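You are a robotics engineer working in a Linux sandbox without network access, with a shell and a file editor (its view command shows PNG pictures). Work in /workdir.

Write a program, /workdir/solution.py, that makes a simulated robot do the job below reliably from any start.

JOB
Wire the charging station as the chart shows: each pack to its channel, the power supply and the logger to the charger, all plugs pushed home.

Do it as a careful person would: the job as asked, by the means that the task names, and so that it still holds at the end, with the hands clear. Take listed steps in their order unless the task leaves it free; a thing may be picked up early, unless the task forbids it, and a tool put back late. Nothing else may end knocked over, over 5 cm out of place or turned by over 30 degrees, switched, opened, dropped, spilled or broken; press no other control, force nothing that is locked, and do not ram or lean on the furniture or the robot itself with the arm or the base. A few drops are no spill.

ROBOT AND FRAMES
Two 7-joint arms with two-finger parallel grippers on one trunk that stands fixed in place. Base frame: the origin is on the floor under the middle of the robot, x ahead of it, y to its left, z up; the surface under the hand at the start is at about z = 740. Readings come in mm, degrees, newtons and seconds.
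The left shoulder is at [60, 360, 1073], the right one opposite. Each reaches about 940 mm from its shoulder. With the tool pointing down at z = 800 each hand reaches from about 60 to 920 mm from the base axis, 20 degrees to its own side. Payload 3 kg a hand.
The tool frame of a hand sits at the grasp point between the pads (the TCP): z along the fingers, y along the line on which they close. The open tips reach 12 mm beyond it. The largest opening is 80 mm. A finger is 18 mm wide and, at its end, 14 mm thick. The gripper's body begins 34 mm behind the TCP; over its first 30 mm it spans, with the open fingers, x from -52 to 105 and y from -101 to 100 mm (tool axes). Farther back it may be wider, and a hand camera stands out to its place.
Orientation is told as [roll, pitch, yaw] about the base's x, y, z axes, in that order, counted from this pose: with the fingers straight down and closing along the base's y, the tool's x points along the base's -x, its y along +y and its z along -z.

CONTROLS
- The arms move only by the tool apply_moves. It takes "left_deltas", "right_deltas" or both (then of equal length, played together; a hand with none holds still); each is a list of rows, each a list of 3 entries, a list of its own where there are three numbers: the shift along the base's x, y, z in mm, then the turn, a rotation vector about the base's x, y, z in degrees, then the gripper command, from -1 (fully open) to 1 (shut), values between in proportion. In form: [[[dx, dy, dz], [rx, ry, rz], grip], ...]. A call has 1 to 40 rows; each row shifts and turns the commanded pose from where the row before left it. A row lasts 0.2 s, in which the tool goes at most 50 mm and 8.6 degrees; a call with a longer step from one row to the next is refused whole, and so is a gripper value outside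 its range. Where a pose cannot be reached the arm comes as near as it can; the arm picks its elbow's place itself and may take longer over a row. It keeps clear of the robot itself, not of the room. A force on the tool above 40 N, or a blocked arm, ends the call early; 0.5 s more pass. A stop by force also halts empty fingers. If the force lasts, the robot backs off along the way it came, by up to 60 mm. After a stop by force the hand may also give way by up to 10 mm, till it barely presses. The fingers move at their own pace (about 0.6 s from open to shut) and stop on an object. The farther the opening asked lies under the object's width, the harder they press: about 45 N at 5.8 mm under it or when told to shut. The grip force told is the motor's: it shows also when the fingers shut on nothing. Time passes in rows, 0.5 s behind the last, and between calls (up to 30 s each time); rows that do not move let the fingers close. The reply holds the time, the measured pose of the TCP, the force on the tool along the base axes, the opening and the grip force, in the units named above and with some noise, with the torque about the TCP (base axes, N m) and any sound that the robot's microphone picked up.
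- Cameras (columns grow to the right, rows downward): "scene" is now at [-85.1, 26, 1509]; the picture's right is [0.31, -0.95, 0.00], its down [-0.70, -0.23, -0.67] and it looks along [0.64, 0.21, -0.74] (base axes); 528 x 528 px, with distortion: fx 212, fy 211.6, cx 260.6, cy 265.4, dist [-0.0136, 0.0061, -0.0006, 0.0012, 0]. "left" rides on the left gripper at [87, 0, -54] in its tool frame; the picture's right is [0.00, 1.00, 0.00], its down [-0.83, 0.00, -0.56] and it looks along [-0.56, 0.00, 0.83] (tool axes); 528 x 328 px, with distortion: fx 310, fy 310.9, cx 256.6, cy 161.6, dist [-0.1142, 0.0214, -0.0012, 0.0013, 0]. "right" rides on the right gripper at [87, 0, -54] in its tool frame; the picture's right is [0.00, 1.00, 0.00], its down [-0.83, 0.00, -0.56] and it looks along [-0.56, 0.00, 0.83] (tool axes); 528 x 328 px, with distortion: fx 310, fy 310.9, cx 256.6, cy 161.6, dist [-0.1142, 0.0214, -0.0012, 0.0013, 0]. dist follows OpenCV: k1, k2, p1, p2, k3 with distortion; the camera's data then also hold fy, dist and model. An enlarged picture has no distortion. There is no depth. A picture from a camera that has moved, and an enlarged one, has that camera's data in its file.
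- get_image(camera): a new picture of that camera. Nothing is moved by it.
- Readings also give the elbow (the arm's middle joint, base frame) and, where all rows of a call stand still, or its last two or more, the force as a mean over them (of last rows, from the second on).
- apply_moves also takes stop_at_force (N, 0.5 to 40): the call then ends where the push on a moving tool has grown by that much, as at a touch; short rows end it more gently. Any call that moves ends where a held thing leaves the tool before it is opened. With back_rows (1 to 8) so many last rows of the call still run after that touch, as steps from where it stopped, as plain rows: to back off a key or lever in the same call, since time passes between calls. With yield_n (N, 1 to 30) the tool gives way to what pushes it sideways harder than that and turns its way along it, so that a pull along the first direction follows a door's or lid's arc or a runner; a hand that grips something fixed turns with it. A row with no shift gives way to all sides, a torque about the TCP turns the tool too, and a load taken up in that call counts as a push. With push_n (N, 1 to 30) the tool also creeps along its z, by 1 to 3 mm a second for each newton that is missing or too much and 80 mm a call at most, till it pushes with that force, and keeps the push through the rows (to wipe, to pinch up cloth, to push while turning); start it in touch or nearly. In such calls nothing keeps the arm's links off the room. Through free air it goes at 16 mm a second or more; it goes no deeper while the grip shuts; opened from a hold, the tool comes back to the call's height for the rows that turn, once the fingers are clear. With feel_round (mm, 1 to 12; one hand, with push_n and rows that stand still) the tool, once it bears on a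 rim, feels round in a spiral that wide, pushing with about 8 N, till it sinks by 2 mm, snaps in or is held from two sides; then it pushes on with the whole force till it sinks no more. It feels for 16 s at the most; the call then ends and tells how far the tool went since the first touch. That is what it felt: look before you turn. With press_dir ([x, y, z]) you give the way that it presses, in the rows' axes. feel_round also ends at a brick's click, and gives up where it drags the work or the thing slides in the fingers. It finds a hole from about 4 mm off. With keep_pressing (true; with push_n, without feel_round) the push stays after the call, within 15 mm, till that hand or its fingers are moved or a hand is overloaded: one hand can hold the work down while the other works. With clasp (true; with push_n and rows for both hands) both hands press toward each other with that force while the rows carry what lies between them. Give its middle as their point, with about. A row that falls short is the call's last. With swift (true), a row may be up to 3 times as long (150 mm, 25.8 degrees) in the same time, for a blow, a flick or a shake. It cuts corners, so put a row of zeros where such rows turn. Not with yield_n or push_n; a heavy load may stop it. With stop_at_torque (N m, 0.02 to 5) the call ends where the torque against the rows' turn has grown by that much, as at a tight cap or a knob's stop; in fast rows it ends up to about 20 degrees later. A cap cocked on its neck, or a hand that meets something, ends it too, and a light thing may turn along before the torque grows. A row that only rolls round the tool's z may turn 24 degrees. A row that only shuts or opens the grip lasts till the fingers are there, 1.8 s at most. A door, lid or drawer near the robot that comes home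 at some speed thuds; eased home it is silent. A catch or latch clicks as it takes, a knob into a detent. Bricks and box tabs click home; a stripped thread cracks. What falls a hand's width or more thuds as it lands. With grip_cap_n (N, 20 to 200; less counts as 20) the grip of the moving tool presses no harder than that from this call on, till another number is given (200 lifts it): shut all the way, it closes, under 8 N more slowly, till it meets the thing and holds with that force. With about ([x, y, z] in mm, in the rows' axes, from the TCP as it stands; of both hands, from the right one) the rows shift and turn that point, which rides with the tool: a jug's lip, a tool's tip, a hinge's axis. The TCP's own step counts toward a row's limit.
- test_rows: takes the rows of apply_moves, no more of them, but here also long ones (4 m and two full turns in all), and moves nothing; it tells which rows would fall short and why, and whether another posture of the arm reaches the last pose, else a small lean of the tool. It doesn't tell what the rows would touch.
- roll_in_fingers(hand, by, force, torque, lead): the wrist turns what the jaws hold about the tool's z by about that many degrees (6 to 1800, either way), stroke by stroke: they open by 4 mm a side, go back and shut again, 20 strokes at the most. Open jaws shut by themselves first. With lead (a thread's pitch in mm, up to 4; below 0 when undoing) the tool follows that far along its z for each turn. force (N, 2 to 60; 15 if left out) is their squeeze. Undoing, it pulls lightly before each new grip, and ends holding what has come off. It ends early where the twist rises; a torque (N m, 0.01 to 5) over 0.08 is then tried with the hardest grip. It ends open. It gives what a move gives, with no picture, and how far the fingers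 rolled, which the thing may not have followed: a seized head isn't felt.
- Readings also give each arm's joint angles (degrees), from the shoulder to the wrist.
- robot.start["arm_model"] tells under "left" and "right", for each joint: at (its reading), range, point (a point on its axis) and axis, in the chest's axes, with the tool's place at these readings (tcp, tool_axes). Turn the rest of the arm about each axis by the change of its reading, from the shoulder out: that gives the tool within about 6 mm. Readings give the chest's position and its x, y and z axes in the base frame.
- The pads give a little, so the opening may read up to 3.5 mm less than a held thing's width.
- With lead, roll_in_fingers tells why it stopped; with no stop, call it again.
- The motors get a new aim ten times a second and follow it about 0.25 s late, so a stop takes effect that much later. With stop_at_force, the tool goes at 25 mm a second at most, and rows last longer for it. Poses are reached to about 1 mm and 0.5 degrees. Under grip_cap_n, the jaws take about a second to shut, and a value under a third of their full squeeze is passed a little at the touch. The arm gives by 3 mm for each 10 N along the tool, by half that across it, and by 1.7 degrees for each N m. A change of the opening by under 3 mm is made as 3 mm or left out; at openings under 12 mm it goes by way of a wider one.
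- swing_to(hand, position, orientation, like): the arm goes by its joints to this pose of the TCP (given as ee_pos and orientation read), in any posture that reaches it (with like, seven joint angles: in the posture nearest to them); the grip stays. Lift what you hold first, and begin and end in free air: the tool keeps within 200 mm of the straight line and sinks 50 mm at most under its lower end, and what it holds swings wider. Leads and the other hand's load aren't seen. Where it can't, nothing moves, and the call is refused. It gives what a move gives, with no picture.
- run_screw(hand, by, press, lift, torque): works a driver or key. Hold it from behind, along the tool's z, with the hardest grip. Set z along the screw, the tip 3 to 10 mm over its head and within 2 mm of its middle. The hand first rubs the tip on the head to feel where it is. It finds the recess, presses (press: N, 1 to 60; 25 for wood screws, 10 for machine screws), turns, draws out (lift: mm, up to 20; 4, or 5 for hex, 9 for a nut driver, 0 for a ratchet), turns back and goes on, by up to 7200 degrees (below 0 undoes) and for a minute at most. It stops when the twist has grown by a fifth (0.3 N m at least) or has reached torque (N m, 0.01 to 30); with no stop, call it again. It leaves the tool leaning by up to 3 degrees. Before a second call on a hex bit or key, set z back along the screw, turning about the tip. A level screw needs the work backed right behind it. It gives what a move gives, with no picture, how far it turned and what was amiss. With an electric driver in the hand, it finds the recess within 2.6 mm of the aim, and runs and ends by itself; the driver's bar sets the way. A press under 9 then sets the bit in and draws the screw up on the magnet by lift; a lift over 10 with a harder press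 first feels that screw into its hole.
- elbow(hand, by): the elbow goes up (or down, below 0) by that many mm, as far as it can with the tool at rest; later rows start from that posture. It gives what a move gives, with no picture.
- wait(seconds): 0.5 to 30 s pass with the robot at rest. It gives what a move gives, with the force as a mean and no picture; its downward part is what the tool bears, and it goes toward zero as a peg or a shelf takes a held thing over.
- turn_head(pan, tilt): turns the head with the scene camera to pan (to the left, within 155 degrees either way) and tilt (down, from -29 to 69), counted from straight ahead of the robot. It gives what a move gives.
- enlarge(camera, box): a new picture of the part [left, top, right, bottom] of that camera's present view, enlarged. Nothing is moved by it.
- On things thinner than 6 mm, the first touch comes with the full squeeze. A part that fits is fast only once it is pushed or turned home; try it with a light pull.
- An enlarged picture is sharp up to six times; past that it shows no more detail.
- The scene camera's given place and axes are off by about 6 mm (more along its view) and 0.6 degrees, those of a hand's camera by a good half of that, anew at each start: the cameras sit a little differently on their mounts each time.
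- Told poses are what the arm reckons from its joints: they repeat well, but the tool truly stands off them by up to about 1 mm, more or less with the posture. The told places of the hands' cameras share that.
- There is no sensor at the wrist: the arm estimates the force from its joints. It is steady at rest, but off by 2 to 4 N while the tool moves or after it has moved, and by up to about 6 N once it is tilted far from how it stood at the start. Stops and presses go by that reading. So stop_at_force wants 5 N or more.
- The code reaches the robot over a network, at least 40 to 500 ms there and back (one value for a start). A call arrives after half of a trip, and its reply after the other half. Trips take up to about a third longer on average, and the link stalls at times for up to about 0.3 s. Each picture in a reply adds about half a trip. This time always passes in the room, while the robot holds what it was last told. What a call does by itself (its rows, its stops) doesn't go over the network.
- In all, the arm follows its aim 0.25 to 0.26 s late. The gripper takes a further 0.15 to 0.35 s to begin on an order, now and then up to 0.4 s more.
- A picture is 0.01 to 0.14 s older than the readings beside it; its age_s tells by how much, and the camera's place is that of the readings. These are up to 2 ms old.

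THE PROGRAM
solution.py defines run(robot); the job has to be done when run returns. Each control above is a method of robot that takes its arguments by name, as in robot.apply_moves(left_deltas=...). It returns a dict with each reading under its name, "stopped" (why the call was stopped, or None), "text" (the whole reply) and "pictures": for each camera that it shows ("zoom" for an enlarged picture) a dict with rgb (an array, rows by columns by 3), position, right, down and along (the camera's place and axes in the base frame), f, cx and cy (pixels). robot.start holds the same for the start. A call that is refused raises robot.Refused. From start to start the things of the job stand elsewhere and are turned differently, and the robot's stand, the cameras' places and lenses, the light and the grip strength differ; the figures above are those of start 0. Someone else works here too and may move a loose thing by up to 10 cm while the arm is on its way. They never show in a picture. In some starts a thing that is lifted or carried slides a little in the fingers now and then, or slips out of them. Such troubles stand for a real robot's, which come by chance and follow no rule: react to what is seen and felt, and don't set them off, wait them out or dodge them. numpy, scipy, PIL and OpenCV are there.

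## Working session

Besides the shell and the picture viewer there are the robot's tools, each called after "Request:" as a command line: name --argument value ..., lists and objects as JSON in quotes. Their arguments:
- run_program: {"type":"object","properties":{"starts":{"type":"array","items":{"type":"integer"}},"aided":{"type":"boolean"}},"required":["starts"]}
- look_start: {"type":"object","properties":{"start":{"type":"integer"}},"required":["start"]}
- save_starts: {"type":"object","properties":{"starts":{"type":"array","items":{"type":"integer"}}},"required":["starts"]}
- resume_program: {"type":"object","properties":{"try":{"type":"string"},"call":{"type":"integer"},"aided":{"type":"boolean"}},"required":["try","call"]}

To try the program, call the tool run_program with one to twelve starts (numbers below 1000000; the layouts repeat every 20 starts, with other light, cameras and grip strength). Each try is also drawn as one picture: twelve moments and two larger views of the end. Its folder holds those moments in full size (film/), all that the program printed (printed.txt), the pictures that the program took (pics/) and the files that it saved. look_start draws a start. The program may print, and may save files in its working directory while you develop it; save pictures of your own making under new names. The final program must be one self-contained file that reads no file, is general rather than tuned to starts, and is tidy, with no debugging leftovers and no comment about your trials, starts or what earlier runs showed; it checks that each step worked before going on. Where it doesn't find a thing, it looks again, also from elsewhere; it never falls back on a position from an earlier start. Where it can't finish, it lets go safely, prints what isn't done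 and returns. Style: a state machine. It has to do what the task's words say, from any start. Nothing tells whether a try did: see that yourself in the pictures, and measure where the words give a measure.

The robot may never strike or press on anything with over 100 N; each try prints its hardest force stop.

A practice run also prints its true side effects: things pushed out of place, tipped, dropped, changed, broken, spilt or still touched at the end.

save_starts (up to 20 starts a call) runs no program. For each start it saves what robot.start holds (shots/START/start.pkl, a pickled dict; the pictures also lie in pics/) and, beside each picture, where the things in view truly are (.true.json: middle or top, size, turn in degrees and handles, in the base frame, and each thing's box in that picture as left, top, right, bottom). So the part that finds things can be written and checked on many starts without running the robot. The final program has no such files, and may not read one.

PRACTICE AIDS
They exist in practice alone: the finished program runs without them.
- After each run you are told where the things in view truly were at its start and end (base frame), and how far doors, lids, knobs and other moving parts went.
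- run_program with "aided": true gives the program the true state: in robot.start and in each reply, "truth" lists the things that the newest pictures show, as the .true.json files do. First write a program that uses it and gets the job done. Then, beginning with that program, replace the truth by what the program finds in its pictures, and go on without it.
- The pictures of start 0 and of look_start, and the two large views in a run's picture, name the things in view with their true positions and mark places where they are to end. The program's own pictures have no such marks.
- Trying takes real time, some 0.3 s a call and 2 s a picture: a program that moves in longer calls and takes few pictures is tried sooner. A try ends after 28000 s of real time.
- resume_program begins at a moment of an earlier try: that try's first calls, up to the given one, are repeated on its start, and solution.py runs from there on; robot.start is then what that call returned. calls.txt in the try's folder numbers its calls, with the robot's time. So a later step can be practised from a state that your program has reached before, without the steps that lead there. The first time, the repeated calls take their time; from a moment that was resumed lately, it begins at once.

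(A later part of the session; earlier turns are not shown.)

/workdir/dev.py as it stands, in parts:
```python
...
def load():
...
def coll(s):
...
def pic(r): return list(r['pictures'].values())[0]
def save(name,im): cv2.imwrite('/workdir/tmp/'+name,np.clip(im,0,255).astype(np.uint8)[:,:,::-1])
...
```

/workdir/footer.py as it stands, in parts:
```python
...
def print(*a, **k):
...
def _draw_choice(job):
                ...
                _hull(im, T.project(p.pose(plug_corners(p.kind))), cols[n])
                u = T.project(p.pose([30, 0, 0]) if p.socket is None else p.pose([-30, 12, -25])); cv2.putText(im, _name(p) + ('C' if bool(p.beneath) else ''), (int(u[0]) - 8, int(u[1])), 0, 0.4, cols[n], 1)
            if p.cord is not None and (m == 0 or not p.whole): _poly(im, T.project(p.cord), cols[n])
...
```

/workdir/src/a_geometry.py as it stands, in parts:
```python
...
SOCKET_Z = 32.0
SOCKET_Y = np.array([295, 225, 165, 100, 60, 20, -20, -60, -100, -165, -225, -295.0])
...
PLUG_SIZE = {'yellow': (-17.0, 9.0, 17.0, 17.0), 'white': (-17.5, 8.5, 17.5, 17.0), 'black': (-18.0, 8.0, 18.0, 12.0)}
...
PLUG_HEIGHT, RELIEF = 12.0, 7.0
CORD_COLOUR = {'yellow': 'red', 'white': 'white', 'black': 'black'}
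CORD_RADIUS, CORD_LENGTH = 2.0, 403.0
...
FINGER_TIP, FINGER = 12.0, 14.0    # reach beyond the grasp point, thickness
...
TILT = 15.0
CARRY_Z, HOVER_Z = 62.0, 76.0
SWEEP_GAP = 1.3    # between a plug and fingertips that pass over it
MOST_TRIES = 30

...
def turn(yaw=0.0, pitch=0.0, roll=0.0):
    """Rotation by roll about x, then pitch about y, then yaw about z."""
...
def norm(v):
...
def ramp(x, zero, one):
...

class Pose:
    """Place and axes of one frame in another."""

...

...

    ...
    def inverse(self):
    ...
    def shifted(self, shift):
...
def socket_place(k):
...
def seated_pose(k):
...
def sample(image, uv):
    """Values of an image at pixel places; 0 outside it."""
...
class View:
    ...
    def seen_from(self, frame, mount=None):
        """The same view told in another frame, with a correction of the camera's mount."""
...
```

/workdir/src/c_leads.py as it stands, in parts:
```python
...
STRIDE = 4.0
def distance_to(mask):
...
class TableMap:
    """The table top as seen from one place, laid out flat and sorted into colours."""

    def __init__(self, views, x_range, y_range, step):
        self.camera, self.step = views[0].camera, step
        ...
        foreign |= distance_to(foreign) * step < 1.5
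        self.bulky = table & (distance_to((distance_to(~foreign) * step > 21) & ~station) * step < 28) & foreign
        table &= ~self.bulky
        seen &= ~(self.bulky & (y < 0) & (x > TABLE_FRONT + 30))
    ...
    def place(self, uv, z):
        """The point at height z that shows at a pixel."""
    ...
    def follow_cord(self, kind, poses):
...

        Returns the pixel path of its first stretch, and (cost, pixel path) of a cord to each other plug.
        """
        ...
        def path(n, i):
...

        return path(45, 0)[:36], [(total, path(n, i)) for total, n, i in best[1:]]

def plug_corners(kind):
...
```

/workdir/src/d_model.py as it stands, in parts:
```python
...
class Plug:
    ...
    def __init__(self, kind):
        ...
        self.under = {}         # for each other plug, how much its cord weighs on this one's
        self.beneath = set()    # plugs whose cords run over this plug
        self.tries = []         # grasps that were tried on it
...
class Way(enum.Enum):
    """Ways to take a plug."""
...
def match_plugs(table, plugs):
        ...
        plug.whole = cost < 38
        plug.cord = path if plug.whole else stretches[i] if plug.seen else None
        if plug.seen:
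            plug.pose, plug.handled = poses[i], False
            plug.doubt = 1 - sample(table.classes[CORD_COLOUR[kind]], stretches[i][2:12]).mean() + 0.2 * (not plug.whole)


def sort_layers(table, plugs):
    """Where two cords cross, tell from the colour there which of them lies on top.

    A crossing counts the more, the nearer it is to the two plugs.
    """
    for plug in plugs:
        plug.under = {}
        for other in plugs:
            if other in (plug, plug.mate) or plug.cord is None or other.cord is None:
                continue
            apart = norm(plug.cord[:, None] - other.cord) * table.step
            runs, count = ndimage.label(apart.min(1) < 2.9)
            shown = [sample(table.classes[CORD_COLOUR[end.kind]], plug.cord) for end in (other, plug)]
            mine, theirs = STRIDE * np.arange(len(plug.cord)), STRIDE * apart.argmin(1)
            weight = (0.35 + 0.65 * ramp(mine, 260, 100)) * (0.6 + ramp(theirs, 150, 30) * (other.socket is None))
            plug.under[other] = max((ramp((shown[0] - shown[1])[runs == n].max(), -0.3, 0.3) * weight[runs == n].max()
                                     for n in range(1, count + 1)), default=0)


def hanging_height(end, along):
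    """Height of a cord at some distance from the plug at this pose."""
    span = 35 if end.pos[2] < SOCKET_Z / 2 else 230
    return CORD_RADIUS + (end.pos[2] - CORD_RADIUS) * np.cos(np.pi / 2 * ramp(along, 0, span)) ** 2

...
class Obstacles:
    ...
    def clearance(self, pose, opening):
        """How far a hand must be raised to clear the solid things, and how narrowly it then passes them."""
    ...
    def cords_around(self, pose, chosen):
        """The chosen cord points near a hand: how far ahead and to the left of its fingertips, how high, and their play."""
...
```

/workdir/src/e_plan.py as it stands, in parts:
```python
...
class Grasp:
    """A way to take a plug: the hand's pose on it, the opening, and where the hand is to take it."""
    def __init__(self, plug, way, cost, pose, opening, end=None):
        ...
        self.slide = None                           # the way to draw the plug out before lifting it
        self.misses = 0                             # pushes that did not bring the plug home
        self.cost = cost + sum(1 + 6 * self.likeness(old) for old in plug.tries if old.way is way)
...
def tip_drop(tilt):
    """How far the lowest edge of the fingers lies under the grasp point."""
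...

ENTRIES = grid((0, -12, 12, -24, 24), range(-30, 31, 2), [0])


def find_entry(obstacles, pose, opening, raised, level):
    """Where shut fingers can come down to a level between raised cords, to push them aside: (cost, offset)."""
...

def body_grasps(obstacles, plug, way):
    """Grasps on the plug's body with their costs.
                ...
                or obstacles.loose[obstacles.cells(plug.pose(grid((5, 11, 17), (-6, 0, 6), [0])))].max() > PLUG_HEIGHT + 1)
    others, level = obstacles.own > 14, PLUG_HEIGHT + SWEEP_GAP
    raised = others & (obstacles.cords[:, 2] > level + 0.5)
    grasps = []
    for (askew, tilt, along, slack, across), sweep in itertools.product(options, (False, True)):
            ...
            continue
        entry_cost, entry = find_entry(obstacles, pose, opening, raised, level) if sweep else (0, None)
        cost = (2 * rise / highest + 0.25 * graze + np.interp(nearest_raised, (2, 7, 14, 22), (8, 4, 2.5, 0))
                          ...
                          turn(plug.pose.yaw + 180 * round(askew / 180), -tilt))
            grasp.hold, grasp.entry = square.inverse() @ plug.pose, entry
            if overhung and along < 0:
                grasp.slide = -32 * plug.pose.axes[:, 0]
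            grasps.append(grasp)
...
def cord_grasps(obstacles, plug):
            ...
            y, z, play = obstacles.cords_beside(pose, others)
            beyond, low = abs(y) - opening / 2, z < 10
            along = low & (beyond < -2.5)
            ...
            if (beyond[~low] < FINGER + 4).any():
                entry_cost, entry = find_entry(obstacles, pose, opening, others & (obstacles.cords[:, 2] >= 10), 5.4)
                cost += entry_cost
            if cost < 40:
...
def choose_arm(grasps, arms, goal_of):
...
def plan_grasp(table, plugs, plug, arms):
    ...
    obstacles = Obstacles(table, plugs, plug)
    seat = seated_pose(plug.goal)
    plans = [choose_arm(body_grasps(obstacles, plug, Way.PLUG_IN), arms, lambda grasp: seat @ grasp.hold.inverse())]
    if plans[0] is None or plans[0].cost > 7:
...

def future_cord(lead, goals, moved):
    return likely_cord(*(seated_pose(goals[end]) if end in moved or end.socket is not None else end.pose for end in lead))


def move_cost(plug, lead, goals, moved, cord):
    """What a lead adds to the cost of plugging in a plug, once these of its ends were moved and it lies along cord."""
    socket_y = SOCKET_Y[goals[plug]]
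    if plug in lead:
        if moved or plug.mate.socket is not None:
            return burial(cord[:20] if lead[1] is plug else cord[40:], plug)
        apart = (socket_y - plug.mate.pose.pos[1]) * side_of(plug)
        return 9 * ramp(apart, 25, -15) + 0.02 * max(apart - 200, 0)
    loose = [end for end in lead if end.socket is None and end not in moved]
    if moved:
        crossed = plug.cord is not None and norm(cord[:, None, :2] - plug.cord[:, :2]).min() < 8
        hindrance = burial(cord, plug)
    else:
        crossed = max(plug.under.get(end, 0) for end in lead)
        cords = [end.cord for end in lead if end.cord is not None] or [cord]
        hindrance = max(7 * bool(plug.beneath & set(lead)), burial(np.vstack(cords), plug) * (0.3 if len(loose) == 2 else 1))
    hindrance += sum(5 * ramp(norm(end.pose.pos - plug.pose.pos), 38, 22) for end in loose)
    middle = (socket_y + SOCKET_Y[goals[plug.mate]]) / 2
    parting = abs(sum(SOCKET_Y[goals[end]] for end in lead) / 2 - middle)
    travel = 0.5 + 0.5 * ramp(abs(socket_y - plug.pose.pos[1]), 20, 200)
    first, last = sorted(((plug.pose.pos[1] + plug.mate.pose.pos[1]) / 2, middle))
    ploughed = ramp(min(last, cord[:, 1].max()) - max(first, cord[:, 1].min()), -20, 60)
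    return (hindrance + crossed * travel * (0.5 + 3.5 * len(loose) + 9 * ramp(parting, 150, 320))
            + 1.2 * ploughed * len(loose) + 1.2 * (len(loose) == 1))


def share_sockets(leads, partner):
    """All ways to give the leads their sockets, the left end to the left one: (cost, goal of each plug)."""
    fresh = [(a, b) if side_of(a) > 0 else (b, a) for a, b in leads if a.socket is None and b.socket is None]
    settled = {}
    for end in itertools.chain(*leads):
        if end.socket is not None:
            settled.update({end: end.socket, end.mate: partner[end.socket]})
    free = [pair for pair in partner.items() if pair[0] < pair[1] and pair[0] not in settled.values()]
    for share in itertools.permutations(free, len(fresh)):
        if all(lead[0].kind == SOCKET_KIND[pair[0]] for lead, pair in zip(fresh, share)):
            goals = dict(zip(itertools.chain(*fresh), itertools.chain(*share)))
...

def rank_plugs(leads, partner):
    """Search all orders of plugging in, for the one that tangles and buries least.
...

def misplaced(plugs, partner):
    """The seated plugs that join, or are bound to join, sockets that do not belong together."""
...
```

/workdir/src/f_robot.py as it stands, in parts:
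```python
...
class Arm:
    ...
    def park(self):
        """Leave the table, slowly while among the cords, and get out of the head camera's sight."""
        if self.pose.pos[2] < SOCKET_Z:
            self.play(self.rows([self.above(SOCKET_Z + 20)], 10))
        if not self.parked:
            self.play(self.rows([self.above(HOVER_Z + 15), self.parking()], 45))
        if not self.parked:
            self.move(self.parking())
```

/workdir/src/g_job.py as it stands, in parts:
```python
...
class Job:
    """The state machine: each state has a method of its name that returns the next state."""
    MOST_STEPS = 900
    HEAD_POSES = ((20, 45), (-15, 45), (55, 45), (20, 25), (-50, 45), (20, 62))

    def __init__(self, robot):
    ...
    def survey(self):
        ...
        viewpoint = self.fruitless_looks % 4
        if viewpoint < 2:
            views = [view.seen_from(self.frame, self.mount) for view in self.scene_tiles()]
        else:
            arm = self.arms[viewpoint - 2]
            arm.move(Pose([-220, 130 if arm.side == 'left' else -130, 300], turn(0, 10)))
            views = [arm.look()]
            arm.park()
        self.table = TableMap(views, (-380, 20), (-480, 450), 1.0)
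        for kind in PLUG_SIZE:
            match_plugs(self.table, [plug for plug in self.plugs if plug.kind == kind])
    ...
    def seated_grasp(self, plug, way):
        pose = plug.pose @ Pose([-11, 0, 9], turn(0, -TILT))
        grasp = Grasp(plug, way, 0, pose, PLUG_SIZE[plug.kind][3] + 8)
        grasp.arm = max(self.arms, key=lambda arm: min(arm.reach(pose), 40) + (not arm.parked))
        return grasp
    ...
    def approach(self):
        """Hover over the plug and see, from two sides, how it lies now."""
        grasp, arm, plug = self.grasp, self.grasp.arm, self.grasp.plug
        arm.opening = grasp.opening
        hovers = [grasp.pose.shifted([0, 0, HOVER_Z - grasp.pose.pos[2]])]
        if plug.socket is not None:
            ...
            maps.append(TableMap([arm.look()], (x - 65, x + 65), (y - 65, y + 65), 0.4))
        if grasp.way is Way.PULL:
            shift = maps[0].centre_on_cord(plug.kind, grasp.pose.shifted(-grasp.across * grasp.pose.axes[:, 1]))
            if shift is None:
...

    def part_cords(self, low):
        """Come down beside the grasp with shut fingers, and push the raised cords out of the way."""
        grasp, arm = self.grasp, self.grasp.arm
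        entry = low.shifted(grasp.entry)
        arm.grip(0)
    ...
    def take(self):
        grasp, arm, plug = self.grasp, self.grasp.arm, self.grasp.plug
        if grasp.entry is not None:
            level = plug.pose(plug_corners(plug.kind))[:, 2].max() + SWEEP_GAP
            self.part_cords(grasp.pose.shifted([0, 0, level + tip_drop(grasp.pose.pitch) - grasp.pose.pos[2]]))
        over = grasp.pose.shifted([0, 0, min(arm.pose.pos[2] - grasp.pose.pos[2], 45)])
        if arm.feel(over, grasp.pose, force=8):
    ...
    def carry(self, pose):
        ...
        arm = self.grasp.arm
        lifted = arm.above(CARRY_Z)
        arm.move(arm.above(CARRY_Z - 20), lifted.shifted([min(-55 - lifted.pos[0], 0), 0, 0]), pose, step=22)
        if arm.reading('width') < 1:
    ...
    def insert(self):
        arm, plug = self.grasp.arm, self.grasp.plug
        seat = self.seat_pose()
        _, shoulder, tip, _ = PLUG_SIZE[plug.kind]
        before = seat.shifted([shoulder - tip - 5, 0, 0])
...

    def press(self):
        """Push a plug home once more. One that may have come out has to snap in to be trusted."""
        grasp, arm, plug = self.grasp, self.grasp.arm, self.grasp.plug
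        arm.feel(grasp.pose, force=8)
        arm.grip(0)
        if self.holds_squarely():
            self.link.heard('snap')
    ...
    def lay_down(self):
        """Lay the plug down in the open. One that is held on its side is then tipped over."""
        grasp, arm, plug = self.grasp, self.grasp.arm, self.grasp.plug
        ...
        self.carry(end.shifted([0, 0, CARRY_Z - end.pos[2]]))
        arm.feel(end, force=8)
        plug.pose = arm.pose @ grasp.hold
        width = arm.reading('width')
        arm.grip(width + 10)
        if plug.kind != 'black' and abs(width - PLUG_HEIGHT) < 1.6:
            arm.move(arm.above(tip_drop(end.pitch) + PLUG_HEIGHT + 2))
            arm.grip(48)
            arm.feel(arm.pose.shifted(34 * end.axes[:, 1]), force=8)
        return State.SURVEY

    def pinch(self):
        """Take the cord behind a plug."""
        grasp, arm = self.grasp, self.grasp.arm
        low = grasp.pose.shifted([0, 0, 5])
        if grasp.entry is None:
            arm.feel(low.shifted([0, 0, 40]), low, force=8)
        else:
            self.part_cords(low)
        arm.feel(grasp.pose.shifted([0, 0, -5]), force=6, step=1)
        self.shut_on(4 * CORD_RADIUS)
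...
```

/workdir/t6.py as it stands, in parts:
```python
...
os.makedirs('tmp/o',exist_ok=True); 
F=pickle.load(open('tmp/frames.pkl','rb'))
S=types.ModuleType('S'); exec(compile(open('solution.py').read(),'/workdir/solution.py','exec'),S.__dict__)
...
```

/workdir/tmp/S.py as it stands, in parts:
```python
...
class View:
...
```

```bash
cd /workdir && cp -r src old/src_v3 && python3 - <<'EOF'
def sub(p,*pairs):
    s=open(p).read()
    for a,b in pairs:
        if isinstance(a,tuple): i=s.index(a[0]); j=s.index(a[1],i); s=s[:i]+b+s[j:]
        else:
            assert s.count(a)==1,(p,a,s.count(a)); s=s.replace(a,b)
    open(p,'w').write(s)

sub('src/a_geometry.py',
("CARRY_Z, HOVER_Z = 62.0, 76.0\n","CARRY_Z, HOVER_Z = 62.0, 76.0\nCLEAR_Z = 145.0    # a cord that clings to a finger has slipped off at this height\n"),
('''class Pose:''','''def crossings(first, second):
    """For each step of one path: 1 or -1 where it crosses another path, by the side that it comes from."""
    def cross(u, v):
        return u[..., 0] * v[..., 1] - u[..., 1] * v[..., 0]

    a, b = np.diff(first, axis=0)[:, None], np.diff(second, axis=0)
    offset, area = second[:-1] - first[:-1, None], cross(a, b) + 1e-12
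    s, t = cross(offset, b) / area, cross(offset, a) / area
    return (np.sign(area) * ((s >= 0) & (s < 1) & (t >= 0) & (t < 1))).sum(1)


class Pose:'''))

sub('src/c_leads.py',
("def __init__(self, views, x_range, y_range, step):","def __init__(self, views, x_range, y_range, step, bulky=False):"),
("        self.bulky = table & (distance_to((distance_to(~foreign) * step > 21) & ~station) * step < 28) & foreign\n",
 "        self.bulky = table & (distance_to((distance_to(~foreign) * step > 21) & ~station | bulky) * step < 28) & foreign\n"),
("Returns the pixel path of its first stretch, and (cost, pixel path) of a cord to each other plug.",
 "Returns the best pixel path of a cord's length, and (cost, pixel path) of a cord to each other plug."),
("return path(45, 0)[:36], [","return path(int(CORD_LENGTH / STRIDE), 0), ["))

sub('src/d_model.py',
("        self.beneath = set()    #","        self.threading = {}     # for each other plug, the signed count of its cord's crossings over this one's\n        self.beneath = set()    #"),
("        plug.cord = path if plug.whole else stretches[i] if plug.seen else None\n","        plug.cord = path if plug.whole else stretches[i][:36] if plug.seen else None\n"),
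('''0.2 * (not plug.whole)

''','''0.2 * (not plug.whole)
    for plug in plugs:
        if plug.mate.seen and not plug.seen:
            guess_from_cord(table, plug, stretches[chosen[plug.mate]])


def guess_from_cord(table, plug, path):
    """Put a plug that does not show at the end of the cord that comes from its mate."""
    inner, tail = table.place(path[[-4, -1]], PLUG_HEIGHT / 2)
    plug.pose = Pose(tail, turn(np.degrees(np.arctan2(*(tail - inner)[1::-1])))) @ Pose([24, 0, 0], np.eye(3))
    plug.cord, plug.mate.cord = path[::-1], path
    plug.whole = plug.mate.whole = plug.handled = True

'''),
(("def sort_layers","def hanging_height"),'''def sort_layers(table, plugs):
    """Where two cords cross, tell from the colour there which of them lies on top.

    A crossing weighs the more, the nearer it is to the two plugs.
    """
    for plug, other in itertools.permutations(plugs, 2):
        plug.under[other] = plug.threading[other] = 0
        if other is plug.mate or plug.cord is None or other.cord is None:
            continue
        apart = norm(plug.cord[:, None] - other.cord) * table.step
        runs, count = ndimage.label(ndimage.binary_dilation(apart.min(1) < 2.9))
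        shown = [sample(table.classes[CORD_COLOUR[end.kind]], plug.cord) * (apart.min(1) < 2.9) for end in (other, plug)]
        mine, theirs = STRIDE * np.arange(len(plug.cord)), STRIDE * apart.argmin(1)
        weight = (0.35 + 0.65 * ramp(mine, 260, 100)) * (0.6 + ramp(theirs, 150, 30) * (other.socket is None))
        signs = np.r_[crossings(*(table.place(end.cord, 0.0) for end in (plug, other))), 0]
        for run in (runs == n for n in range(1, count + 1)):
            lead = (shown[0] - shown[1])[run & (apart.min(1) < 2.9)]
            covered = ramp(lead.max() + lead.min(), -0.3, 0.3)
            plug.under[other] = max(plug.under[other], covered * weight[run].max())
            plug.threading[other] += covered * signs[run].sum()


'''))

sub('src/e_plan.py',
("        self.misses = 0 ","        self.crowded = False                        # raised cords may cling to the fingers\n        self.misses = 0 "),
(("def find_entry","def body_grasps"),'''def find_entry(obstacles, pose, opening, raised):
    """Where shut fingers can come down between raised cords, to push them aside: (cost, offset)."""
    x, y, z, play = obstacles.cords_around(pose, raised)
    lean = (z - SWEEP_Z) * np.tan(np.radians(-pose.pitch))

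    def gaps(offsets, half_width):
        ahead = x - offsets[:, :1]
        return np.maximum(np.maximum(ahead, -ahead - lean) - 9, abs(y - offsets[:, 1:2]) - half_width) - CORD_RADIUS

    pushed = gaps(ENTRIES[:1] * 0, opening / 2 + FINGER)[0] < 0
    gap = gaps(ENTRIES, FINGER).min(1, initial=99)
    bending = (0.6 * norm(ENTRIES) + opening / 2) / (play[pushed].min(initial=999) + 8)
    costs = (1.5 + 0.03 * norm(ENTRIES) + 0.04 * abs(ENTRIES[:, 0]) + 0.5 * np.maximum(6 - gap, 0) + 3 * bending
             + 3 * ramp(z[pushed].min(initial=99) - SWEEP_Z, 6, 0) + 99 * ((gap < -1) | (bending > 1)))
    low = with_tips_at(pose, SWEEP_Z)
    for n in np.argsort(costs)[:12]:
        offset = turn(pose.yaw) @ ENTRIES[n]
        if costs[n] < 99 and all(obstacles.clearance(low.shifted(share * offset), 0)[0] == 0 for share in (1, 0.5)):
            return costs[n], offset
    return np.inf, None


'''),
('''ENTRIES = grid''','''def with_tips_at(pose, z):
    return pose.shifted([0, 0, z + tip_drop(pose.pitch) - pose.pos[2]])


ENTRIES = grid'''),
('''    others, level = obstacles.own > 14, PLUG_HEIGHT + SWEEP_GAP
    raised = others & (obstacles.cords[:, 2] > level + 0.5)
''','''    others = obstacles.own > 14
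    raised = others & (obstacles.cords[:, 2] > SWEEP_Z + 0.5)
'''),
("find_entry(obstacles, pose, opening, raised, level) if sweep","find_entry(obstacles, pose, opening, raised) if sweep"),
("            grasp.hold, grasp.entry = square.inverse() @ plug.pose, entry\n","            grasp.hold, grasp.entry = square.inverse() @ plug.pose, entry\n            grasp.crowded = sweep or overhung or nearest_raised < 22\n"),
("beyond, low = abs(y) - opening / 2, z < 10","beyond, low = abs(y) - opening / 2, z < SWEEP_Z + 0.5"),
("find_entry(obstacles, pose, opening, others & (obstacles.cords[:, 2] >= 10), 5.4)\n                cost += entry_cost","find_entry(obstacles, pose, opening, others & (obstacles.cords[:, 2] > SWEEP_Z + 0.5))\n                cost += entry_cost + 3"),
('''    seat = seated_pose(plug.goal)
    plans = [''','''    if not plug.seen:
        return choose_arm(cord_grasps(obstacles, plug), arms, lambda grasp: grasp.end)
    seat = seated_pose(plug.goal)
    plans = ['''),
(("def future_cord","def share_sockets"),'''def future_cord(lead, goals, moved):
    """The cord from a lead's first end to its second, once these plugs were plugged in."""
    if lead[0].whole and not moved:
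        return lead[0].cord
    return likely_cord(*(seated_pose(goals[end]) if end in moved else end.pose for end in lead))


def swing(plug, goals):
    """How much a loose mate swings round and creeps forward when this plug goes to its socket."""
    ahead, aside, _ = abs(socket_place(goals[plug]) - plug.pose.pos)
    return ramp(aside, 70, 170) + 0.3 * ramp(ahead, 60, 130)


def parting(lead, other, goals):
    """How hard two leads would pull at each other if they were linked, from 0 to 1."""
    return ramp(abs(sum(SOCKET_Y[goals[a]] - SOCKET_Y[goals[b]] for a, b in zip(lead, other))) / 2, 150, 320)


def own_cost(order, goals):
    """Cost of plugging in the loose ends of one lead in this order."""
    if len(order) < 2:
        return 0
    first, second = order
    apart = (SOCKET_Y[goals[first]] - second.pose.pos[1]) * side_of(first)
    return (9 * ramp(apart, 25, -15) + 0.02 * max(apart - 200, 0) + 3 * swing(first, goals) * ramp(second.pose.pos[0], -130, -60)
            + burial(likely_cord(seated_pose(goals[first]), second.pose)[:20], second))


def move_cost(plug, lead, goals, moved, cord):
    """What another lead adds to the cost of plugging in a plug, once these of its ends were moved and it lies along cord."""
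    socket_y = SOCKET_Y[goals[plug]]
    loose = [end for end in lead if end.socket is None and end not in moved]
    if moved:
        crossed = plug.cord is not None and norm(cord[:, None, :2] - plug.cord[:, :2]).min() < 8
        hindrance = burial(cord, plug)
    else:
        crossed = max(plug.under[end] for end in lead)
        hindrance = max(7 * bool(plug.beneath & set(lead)), burial(cord, plug) * (0.3 if len(loose) == 2 else 1))
    hindrance += sum(5 * ramp(norm(end.pose.pos - plug.pose.pos), 38, 22) for end in loose)
    travel = 0.5 + 0.5 * ramp(abs(socket_y - plug.pose.pos[1]), 20, 200)
    first, last = sorted(((plug.pose.pos[1] + plug.mate.pose.pos[1]) / 2, (socket_y + SOCKET_Y[goals[plug.mate]]) / 2))
    ploughed = ramp(min(last, cord[:, 1].max()) - max(first, cord[:, 1].min()), -20, 60)
    return (hindrance + crossed * travel * (0.5 + 3.5 * len(loose) + 6 * parting((plug, plug.mate), lead, goals))
            + 1.2 * ploughed * len(loose) + 1.2 * (len(loose) == 1))


def pair_costs(pair, goals):
    """A function that tells what two leads cost each other when their loose ends are plugged in in some order.

    A lead that is moved stays under the other as often as it was; any new crossing has it on top.
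    What is left over in crossings of both kinds links the two leads.
    """
    @functools.lru_cache(None)
    def cord(k, moved):
        return future_cord(pair[k], goals, moved)

    @functools.lru_cache(None)
    def step(plug, k, moved):
        return move_cost(plug, pair[k], goals, moved, cord(k, moved))

    @functools.lru_cache(None)
    def crossing_sum(*moved):
        return crossings(cord(0, moved[0]), cord(1, moved[1])).sum()

    def cost(order):
        under = [pair[0][0].threading[pair[1][0]], -pair[1][0].threading[pair[0][0]]]
        moved, total = [frozenset(), frozenset()], 0
        for plug in order:
            other = int(plug in pair[0])
            total += step(plug, other, moved[other])
            if plug.mate.socket is None and not moved[1 - other]:
                total += 4 * swing(plug, goals) * sum(ramp(norm(end.pose.pos - plug.mate.pose.pos), 55, 28)
                                                      for end in set(pair[other]) - moved[other] if end.socket is None)
            moved[1 - other] |= {plug}
            under[other] = crossing_sum(*moved) - under[1 - other]
        links = (abs(under[0]) + abs(under[1]) - abs(sum(under))) / 2
        return total + links * (7 + 25 * parting(*pair, goals))

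    return cost


'''),
(("def rank_plugs","def misplaced"),'''def order_tables(leads, loose, goals):
    """For each lead and each two leads: the numbers of their loose ends, and the cost of each order of these."""
    groups = [(lead, lambda order: own_cost(order, goals)) for lead in leads]
    groups += [(a + b, pair_costs((a, b), goals)) for a, b in itertools.combinations(leads, 2)]
    for plugs, cost in groups:
        ends = [end for end in plugs if end in loose]
        if ends:
            table = np.zeros((len(ends),) * len(ends))
            for order in itertools.permutations(range(len(ends))):
                table[order] = cost([ends[n] for n in order])
            yield [loose.index(end) for end in ends], table


def improve_order(tables, order):
    """Swap stretches of an order, all but its first plug, for as long as that helps: (cost, order)."""
    count = len(order)
    swaps = np.array([range(count)] + [np.r_[:i, j:k, i:j, k:count] for i, j, k in itertools.combinations(range(1, count + 1), 3)])
    while True:
        turns = np.argsort(order[swaps])
        costs = sum(table[tuple(np.argsort(turns[:, ends]).T)] for ends, table in tables)
        if costs.min() > costs[0] - 1e-6:
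            return costs[0], order
        order = order[swaps[costs.argmin()]]


def rank_plugs(leads, partner):
    """Search the orders of plugging in, for the one that tangles and buries least.

    Returns, for each loose plug, the cost of the whole job when it goes next, and the goals for that case.
    """
    loose = [end for lead in leads for end in lead if end.socket is None]
    options, best = {}, (np.inf, np.arange(len(loose)))
    shares = sorted(share_sockets(leads, partner), key=lambda share: share[0])
    for cost, goals in [share for share in shares if share[0] < shares[0][0] + 8]:
        tables = list(order_tables(leads, loose, goals))
        for attempt, first in itertools.product(range(3), range(len(loose))):
            rest = best[1] if attempt == 2 else np.random.default_rng(attempt).permutation(len(loose))
            total, order = improve_order(tables, np.r_[first, rest[rest != first]])
            best = min(best, (cost + total, order), key=lambda found: found[0])
            if cost + total < options.get(first, [np.inf])[0]:
                options[first] = cost + total, loose[first], goals
    return sorted(options.values(), key=lambda option: option[0])


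def plan_next(table, plugs, partner, arms):
    """The grasp that serves the whole job best, or None."""
    leads = [(a, b) for a, b in itertools.combinations(plugs, 2) if a.mate is b and a.pose and b.pose]
    least, best = np.inf, None
    for total, plug, goals in rank_plugs(leads, partner):
        plug.goal = goals[plug]
        total += 1.2 * len(plug.tries) + 6 * (not plug.seen)
        if total < least and plug.cord is not None and len(plug.tries) < MOST_TRIES:
            grasp = plan_grasp(table, plugs, plug, arms)
            if grasp and total + 0.3 * grasp.cost < least:
                least, best = total + 0.3 * grasp.cost, grasp
    return best


'''))
sub('src/a_geometry.py',("SWEEP_GAP = 1.3    # between a plug and fingertips that pass over it","SWEEP_Z = 13.3     # fingertips at this height pass over a plug that lies flat"))

sub('src/f_robot.py',
('''        if self.pose.pos[2] < SOCKET_Z:
            self.play(self.rows([self.above(SOCKET_Z + 20)], 10))
        if not self.parked:
            self.play(self.rows([self.above(HOVER_Z + 15), self.parking()], 45))
''','''        if self.pose.pos[2] < CLEAR_Z - 10:
            self.play(self.rows([self.above(CLEAR_Z)], 18))
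        if not self.parked:
            self.play(self.rows([self.above(CLEAR_Z + 30), self.parking()], 45))
'''),
("Leave the table, slowly while among the cords, and get","Rise straight out of the cords, and get"))

sub('src/g_job.py',
('''        if viewpoint < 2:
            views = [view.seen_from(self.frame, self.mount) for view in self.scene_tiles()]
        else:''','''        if viewpoint < 2:
            self.table = TableMap([view.seen_from(self.frame, self.mount) for view in self.scene_tiles()], *self.TABLE_MAP)
        else:'''),
('''            views = [arm.look()]
            arm.park()
        self.table = TableMap(views, (-380, 20), (-480, 450), 1.0)
''','''            self.table = TableMap([arm.look()], *self.TABLE_MAP, bulky=self.table.bulky)
            arm.park()
'''),
("    MOST_STEPS = 900\n","    MOST_STEPS = 900\n    TABLE_MAP = ((-380, 20), (-480, 450), 1.0)\n"),
('''        pose = plug.pose @ Pose([-11, 0, 9], turn(0, -TILT))
        grasp = Grasp(plug, way, 0, pose, PLUG_SIZE[plug.kind][3] + 8)
''','''        pose = plug.pose @ Pose([-11, 0, 6], turn(0, -TILT))
        neighbour = np.sort(abs(SOCKET_Y - SOCKET_Y[plug.socket]))[1]
        grasp = Grasp(plug, way, 0, pose, min(neighbour - FINGER, PLUG_SIZE[plug.kind][3] + 18))
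'''),
(("        hovers = [grasp.pose.shifted","        if grasp.way is Way.PULL:\n            shift"),'''        hover = grasp.pose.shifted([0, 0, HOVER_Z - grasp.pose.pos[2]])
        if plug.socket is not None:
            arm.move(arm.above(HOVER_Z), hover)
            return State.PRESS if grasp.way is Way.PRESS else State.UNPLUG
        x, y, _ = grasp.pose.pos
        area = (x - 65, x + 65), (y - 65, y + 65), 0.4
        maps = []
        if grasp.way is not Way.PULL:
            asides = [Pose(hover.pos + [-back, 0, 10], turn(grasp.pose.yaw + angle, -8)) for back in (0, 20) for angle in (-42, 42)]
            arm.play(arm.rows([max(asides, key=lambda pose: min(arm.reach(pose), 20) - 0.1 * abs(pose.yaw))], 45))
            maps.append(TableMap([arm.look()], *area))
        arm.move(arm.above(HOVER_Z), hover)
        maps.append(TableMap([arm.look()], *area))
'''),
('''    def part_cords(self, low):
        """Come down beside the grasp with shut fingers, and push the raised cords out of the way."""
        grasp, arm = self.grasp, self.grasp.arm
''','''    def part_cords(self, level):
        """Come down to a level beside the grasp with shut fingers, and push the raised cords out of the way."""
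        grasp, arm = self.grasp, self.grasp.arm
        low = with_tips_at(grasp.pose, level)
'''),
('''            level = plug.pose(plug_corners(plug.kind))[:, 2].max() + SWEEP_GAP
            self.part_cords(grasp.pose.shifted([0, 0, level + tip_drop(grasp.pose.pitch) - grasp.pose.pos[2]]))
''','''            self.part_cords(plug.pose(plug_corners(plug.kind))[:, 2].max() + SWEEP_Z - PLUG_HEIGHT)
'''),
('''        lifted = arm.above(CARRY_Z)
        arm.move(''','''        if self.grasp.crowded:
            self.grasp.crowded = False
            arm.move(arm.above(CLEAR_Z), step=18)
        lifted = arm.above(CARRY_Z)
        arm.move('''),
('''        arm.feel(grasp.pose, force=8)
        arm.grip(0)
        if self.holds_squarely():''','''        self.straddle()
        arm.grip(0)
        if self.holds_squarely():'''),
('''    def press(self):''','''    def straddle(self):
        """Lower the open fingers round a seated plug. It may sit askew, so that a finger lands on it."""
        grasp, arm = self.grasp, self.grasp.arm
        for across in (0, 3, -3):
            pose = grasp.pose.shifted([0, across, 0])
            arm.move(pose.shifted([0, 0, 19]), step=12)
            arm.feel(pose, force=6, step=2.5)
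            if arm.pose.pos[2] < pose.pos[2] + 2:
                return
            arm.move(arm.above(pose.pos[2] + 19), step=12)
        raise Setback(f'the fingers did not get round the seated {grasp.plug.kind} plug')

    def press(self):'''),
('''        grasp, arm, plug = self.grasp, self.grasp.arm, self.grasp.plug
        self.straddle()''','''        arm, plug = self.grasp.arm, self.grasp.plug
        self.straddle()'''),
('''        grasp, arm, plug = self.grasp, self.grasp.arm, self.grasp.plug
        arm.feel(grasp.pose, force=8)
        self.shut_on''','''        arm, plug = self.grasp.arm, self.grasp.plug
        self.straddle()
        self.shut_on'''),
('''        """Lay the plug down in the open. One that is held on its side is then tipped over."""''','''        """Lay the plug down in the open. One that is held on its side is tipped out of the fingers, to roll over."""'''),
(("        arm.feel(end, force=8)\n        plug.pose = arm.pose @ grasp.hold","    def pinch"),'''        width = arm.reading('width')
        if plug.kind != 'black' and abs(width - PLUG_HEIGHT) < 1.6:
            arm.feel(Pose([*end.pos[:2], 42], turn(end.yaw, 0, 30 * (-1) ** len(plug.tries))), force=8)
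            arm.grip(width + 24)
        else:
            arm.feel(end, force=8)
            arm.grip(width + 10)
        plug.pose = Pose([*end(grasp.hold.pos)[:2], PLUG_HEIGHT / 2], turn((end @ grasp.hold).yaw))
        return State.SURVEY

'''),
('''        if grasp.entry is None:
            arm.feel(low.shifted([0, 0, 40]), low, force=8)
        else:
            self.part_cords(low)
''','''        if grasp.entry is not None:
            self.part_cords(SWEEP_Z)
        arm.feel(low.shifted([0, 0, min(arm.pose.pos[2] - low.pos[2], 40)]), low, force=8)
'''))
EOF
sed -i "s/im, _name(p) + ('C'/im, _name(p) + ('C'/" footer.py; ./build.sh dev && rm -f tmp/o/log.txt && python3 t6.py 29 20 24 21 33 && grep -v "^CHOOSE\|^    0a" tmp/o/log.txt | cut -c1-160
```

```text
1997 solution.py
   time 1.8 0.9 [2, 4, 4, 2, 10, 7, 7, 9, 8, 11, 3, 0]
   time 1.8 0.8 [4, 1, 9, 7, 6, 10, 2, 4, 8, 11, 0, 3]
   time 1.8 0.8 [5, 1, 10, 6, 6, 10, 4, 1, 8, 11, 3, 0]
   time 1.8 0.8 [1, 4, 1, 4, 10, 6, 9, 7, 11, 8, 3, 0]
   time 1.8 0.9 [1, 5, 6, 10, 1, 4, 10, 6, 11, 8, 3, 0]
    rank 0b>4:62.9 1a>4:63.8 1b>2:63.8 5b>0:68.3 0a>2:69.7 5a>3:70.6
    -> 0b yellow PLUG_IN goal 4 left cost 0.0 [-73.4 241.4  14.9] yaw -18 tilt 15 open 29   
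    rank 0a>4:69.9 5a>0:71.4 1a>9:73.8 5b>3:76.6 1b>7:78.2 0b>1:78.3
    -> 0a yellow PLUG_IN goal 4 left cost 3.3 [-38.1 189.5  15.4] yaw 12 tilt 21 open 39   
    rank 2b>10:64.7 3a>4:64.7 3b>1:65.4 2a>6:66.2 0a>5:68.3 4b>11:69.7
    -> 2b yellow PLUG_IN goal 10 right cost 0.0 [ -45.5 -185.9   14.9] yaw -11 tilt 15 open 29   
    rank 4a>11:61.2 1a>1:63.6 1b>4:64.8 3a>9:66.9 4b>8:71.4 3b>7:72.6
    -> 4a white PLUG_IN goal 11 right cost 4.3 [-32.9 -63.4  16.4] yaw 13 tilt 21 open 35   
    rank 2b>4:52.2 4a>11:52.2 2a>1:53.2 1a>6:53.6 1b>10:53.7 5b>0:53.8
    -> 2b yellow PLUG_IN goal 4 left cost 0.0 [-68.9 163.2  14.9] yaw 2 tilt 15 open 29   
```

```bash
cd /workdir && cat > t16.py <<'EOF'
from dev import *
import sys,os,types,itertools
S=load(); F=pickle.load(open('tmp/frames.pkl','rb')); ims=[]
for s in map(int,sys.argv[1:]):
    L=coll(s); f=F[s]; fr=S.Pose(f[0],f[1]); vs=[S.View(pic(L[n])).seen_from(fr,S.Pose(f[2],f[3])) for n in('t0','t1')]
    job=S.Job(types.SimpleNamespace(start={},Refused=Exception))
    partner={a:b for p in[(2,4),(1,5),(10,6),(9,7),(0,3),(11,8)] for a,b in(p,p[::-1])}
    T=S.TableMap(vs,(-380,20),(-480,450),1.0); P=job.plugs
    for kind in S.PLUG_SIZE: S.match_plugs(T,[p for p in P if p.kind==kind])
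    S.sort_layers(T,P); S.raise_cords(T,P)
    leads=sorted(((a,b) if S.side_of(a)>0 else (b,a) for a,b in zip(P[::2],P[1::2])),key=lambda l:-l[0].pose.pos[1])
    nm={}
    k=0
    for l in leads:
        c=l[0].kind[0].upper()
        if c=='Y': k+=1; c=str(k)
        nm[l[0]]=c+'l'; nm[l[1]]=c+'r'
    txt=[]
    for a,b in itertools.combinations(leads,2):
        n,m=a[0].threading[b[0]],-b[0].threading[a[0]]; I=S.crossings(a[0].cord,b[0].cord).sum()
        if abs(n)+abs(m)+abs(I)>0.2: txt.append('%s%s:%.1f/%.1f/%d'%(nm[a[0]][0],nm[b[0]][0],n,m,I))
    loose=[e for l in leads for e in l]; r=S.rank_plugs(leads,partner); tot,first,goals=r[0]
    tables=list(S.order_tables(leads,loose,goals))
    c,order=min((S.improve_order(tables,np.r_[loose.index(first),[i for i in np.random.permutation(12) if i!=loose.index(first)]]) for _ in range(30)),key=lambda x:x[0])
    print(s,' '.join(txt),'|',' '.join(nm[loose[i]] for i in order),'%.0f (%.0f)'%(tot,c))
    im=np.ascontiguousarray(T.rgb[:370,50:830].clip(0,255).astype(np.uint8)); cv2.putText(im,str(s),(5,360),0,0.9,(255,255,0),2); ims.append(cv2.resize(im,None,fx=0.7,fy=0.7,interpolation=cv2.INTER_AREA))
while len(ims)%3: ims.append(ims[0]*0)
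save('m.png',np.vstack([np.hstack(ims[i:i+3]) for i in range(0,min(len(ims),12),3)]))
EOF
python3 t16.py 20 21 22 23 24 25 26 27 28 29 30 31 32 33 34 35 36 37 38 39
```

```text
20 W3:1.0/-1.0/0 | 2r 2l Bl Br 1r 1l 3r Wr Wl 3l 4l 4r 70 (52)
21 2B:0.0/1.0/0 | 3r Wr Wl 3l 2l 2r Bl Br 1r 1l 4l 4r 61 (45)
22 W3:-1.3/-0.0/-1 | 2r 2l 1l Bl Br 1r 3l 3r Wl 4l 4r Wr 51 (39)
23  | 2l 2r Bl Br 3r Wr 3l Wl 1r 1l 4l 4r 49 (35)
24 2B:0.6/-1.0/0 | 2r 2l 3r 3l Wr Wl 4l 4r 1r 1l Bl Br 65 (49)
25 BW:-1.0/-0.0/-1 | 2l 2r Wr Wl 1r 1l Bl Br 3l 3r 4l 4r 62 (46)
26 B2:0.0/0.5/0 | 3l 3r 4r Wr Wl 4l Br 2r 1r 1l Bl 2l 65 (55)
27  | 2r 2l 1l Bl Br 1r 3l Wl Wr 3r 4l 4r 56 (44)
28  | 2l 2r Bl Br 3r 3l 1r 1l 4l 4r Wr Wl 50 (35)
29 2B:-1.0/-0.0/-1 | 2l 2r 1r 1l Bl Br 3l 3r 4l 4r Wr Wl 64 (48)
30 12:-0.5/-0.5/-1 BW:0.0/1.0/1 | Bl Br 3l 4r 4l 3r Wr Wl 2r 2l 1r 1l 88 (73)
31  | 2r 2l 3r Wr Wl 3l Bl Br 4l 4r 1r 1l 60 (44)
32 34:-0.5/-0.5/-1 | 3l 3r Wr Wl 2l Bl Br 2r 4r 4l 1r 1l 54 (40)
33  | 2r 2l 1r 1l Bl Br Wr Wl 3l 3r 4l 4r 52 (41)
34 W3:-1.0/1.0/0 | Bl Br 3r Wr Wl 3l 2l 2r 1r 1l 4l 4r 55 (38)
35 2B:0.0/-0.0/-1 | 2r 2l 3l 3r 4r Wr Wl 4l Bl Br 1r 1l 66 (51)
36  | Wr Wl 2r 2l 3l 3r Bl Br 4l 4r 1r 1l 57 (39)
37 BW:-0.7/-0.0/-1 | 2l 2r 1r 1l 4r Wr Wl Bl Br 3l 3r 4l 56 (40)
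38  | 3r Wr Wl 3l 4l 4r 2l 2r 1r 1l Bl Br 56 (40)
39 34:-0.5/-0.5/-1 | 2l 2r 1r 1l Bl Br Wr Wl 3l 3r 4l 4r 54 (39)
```

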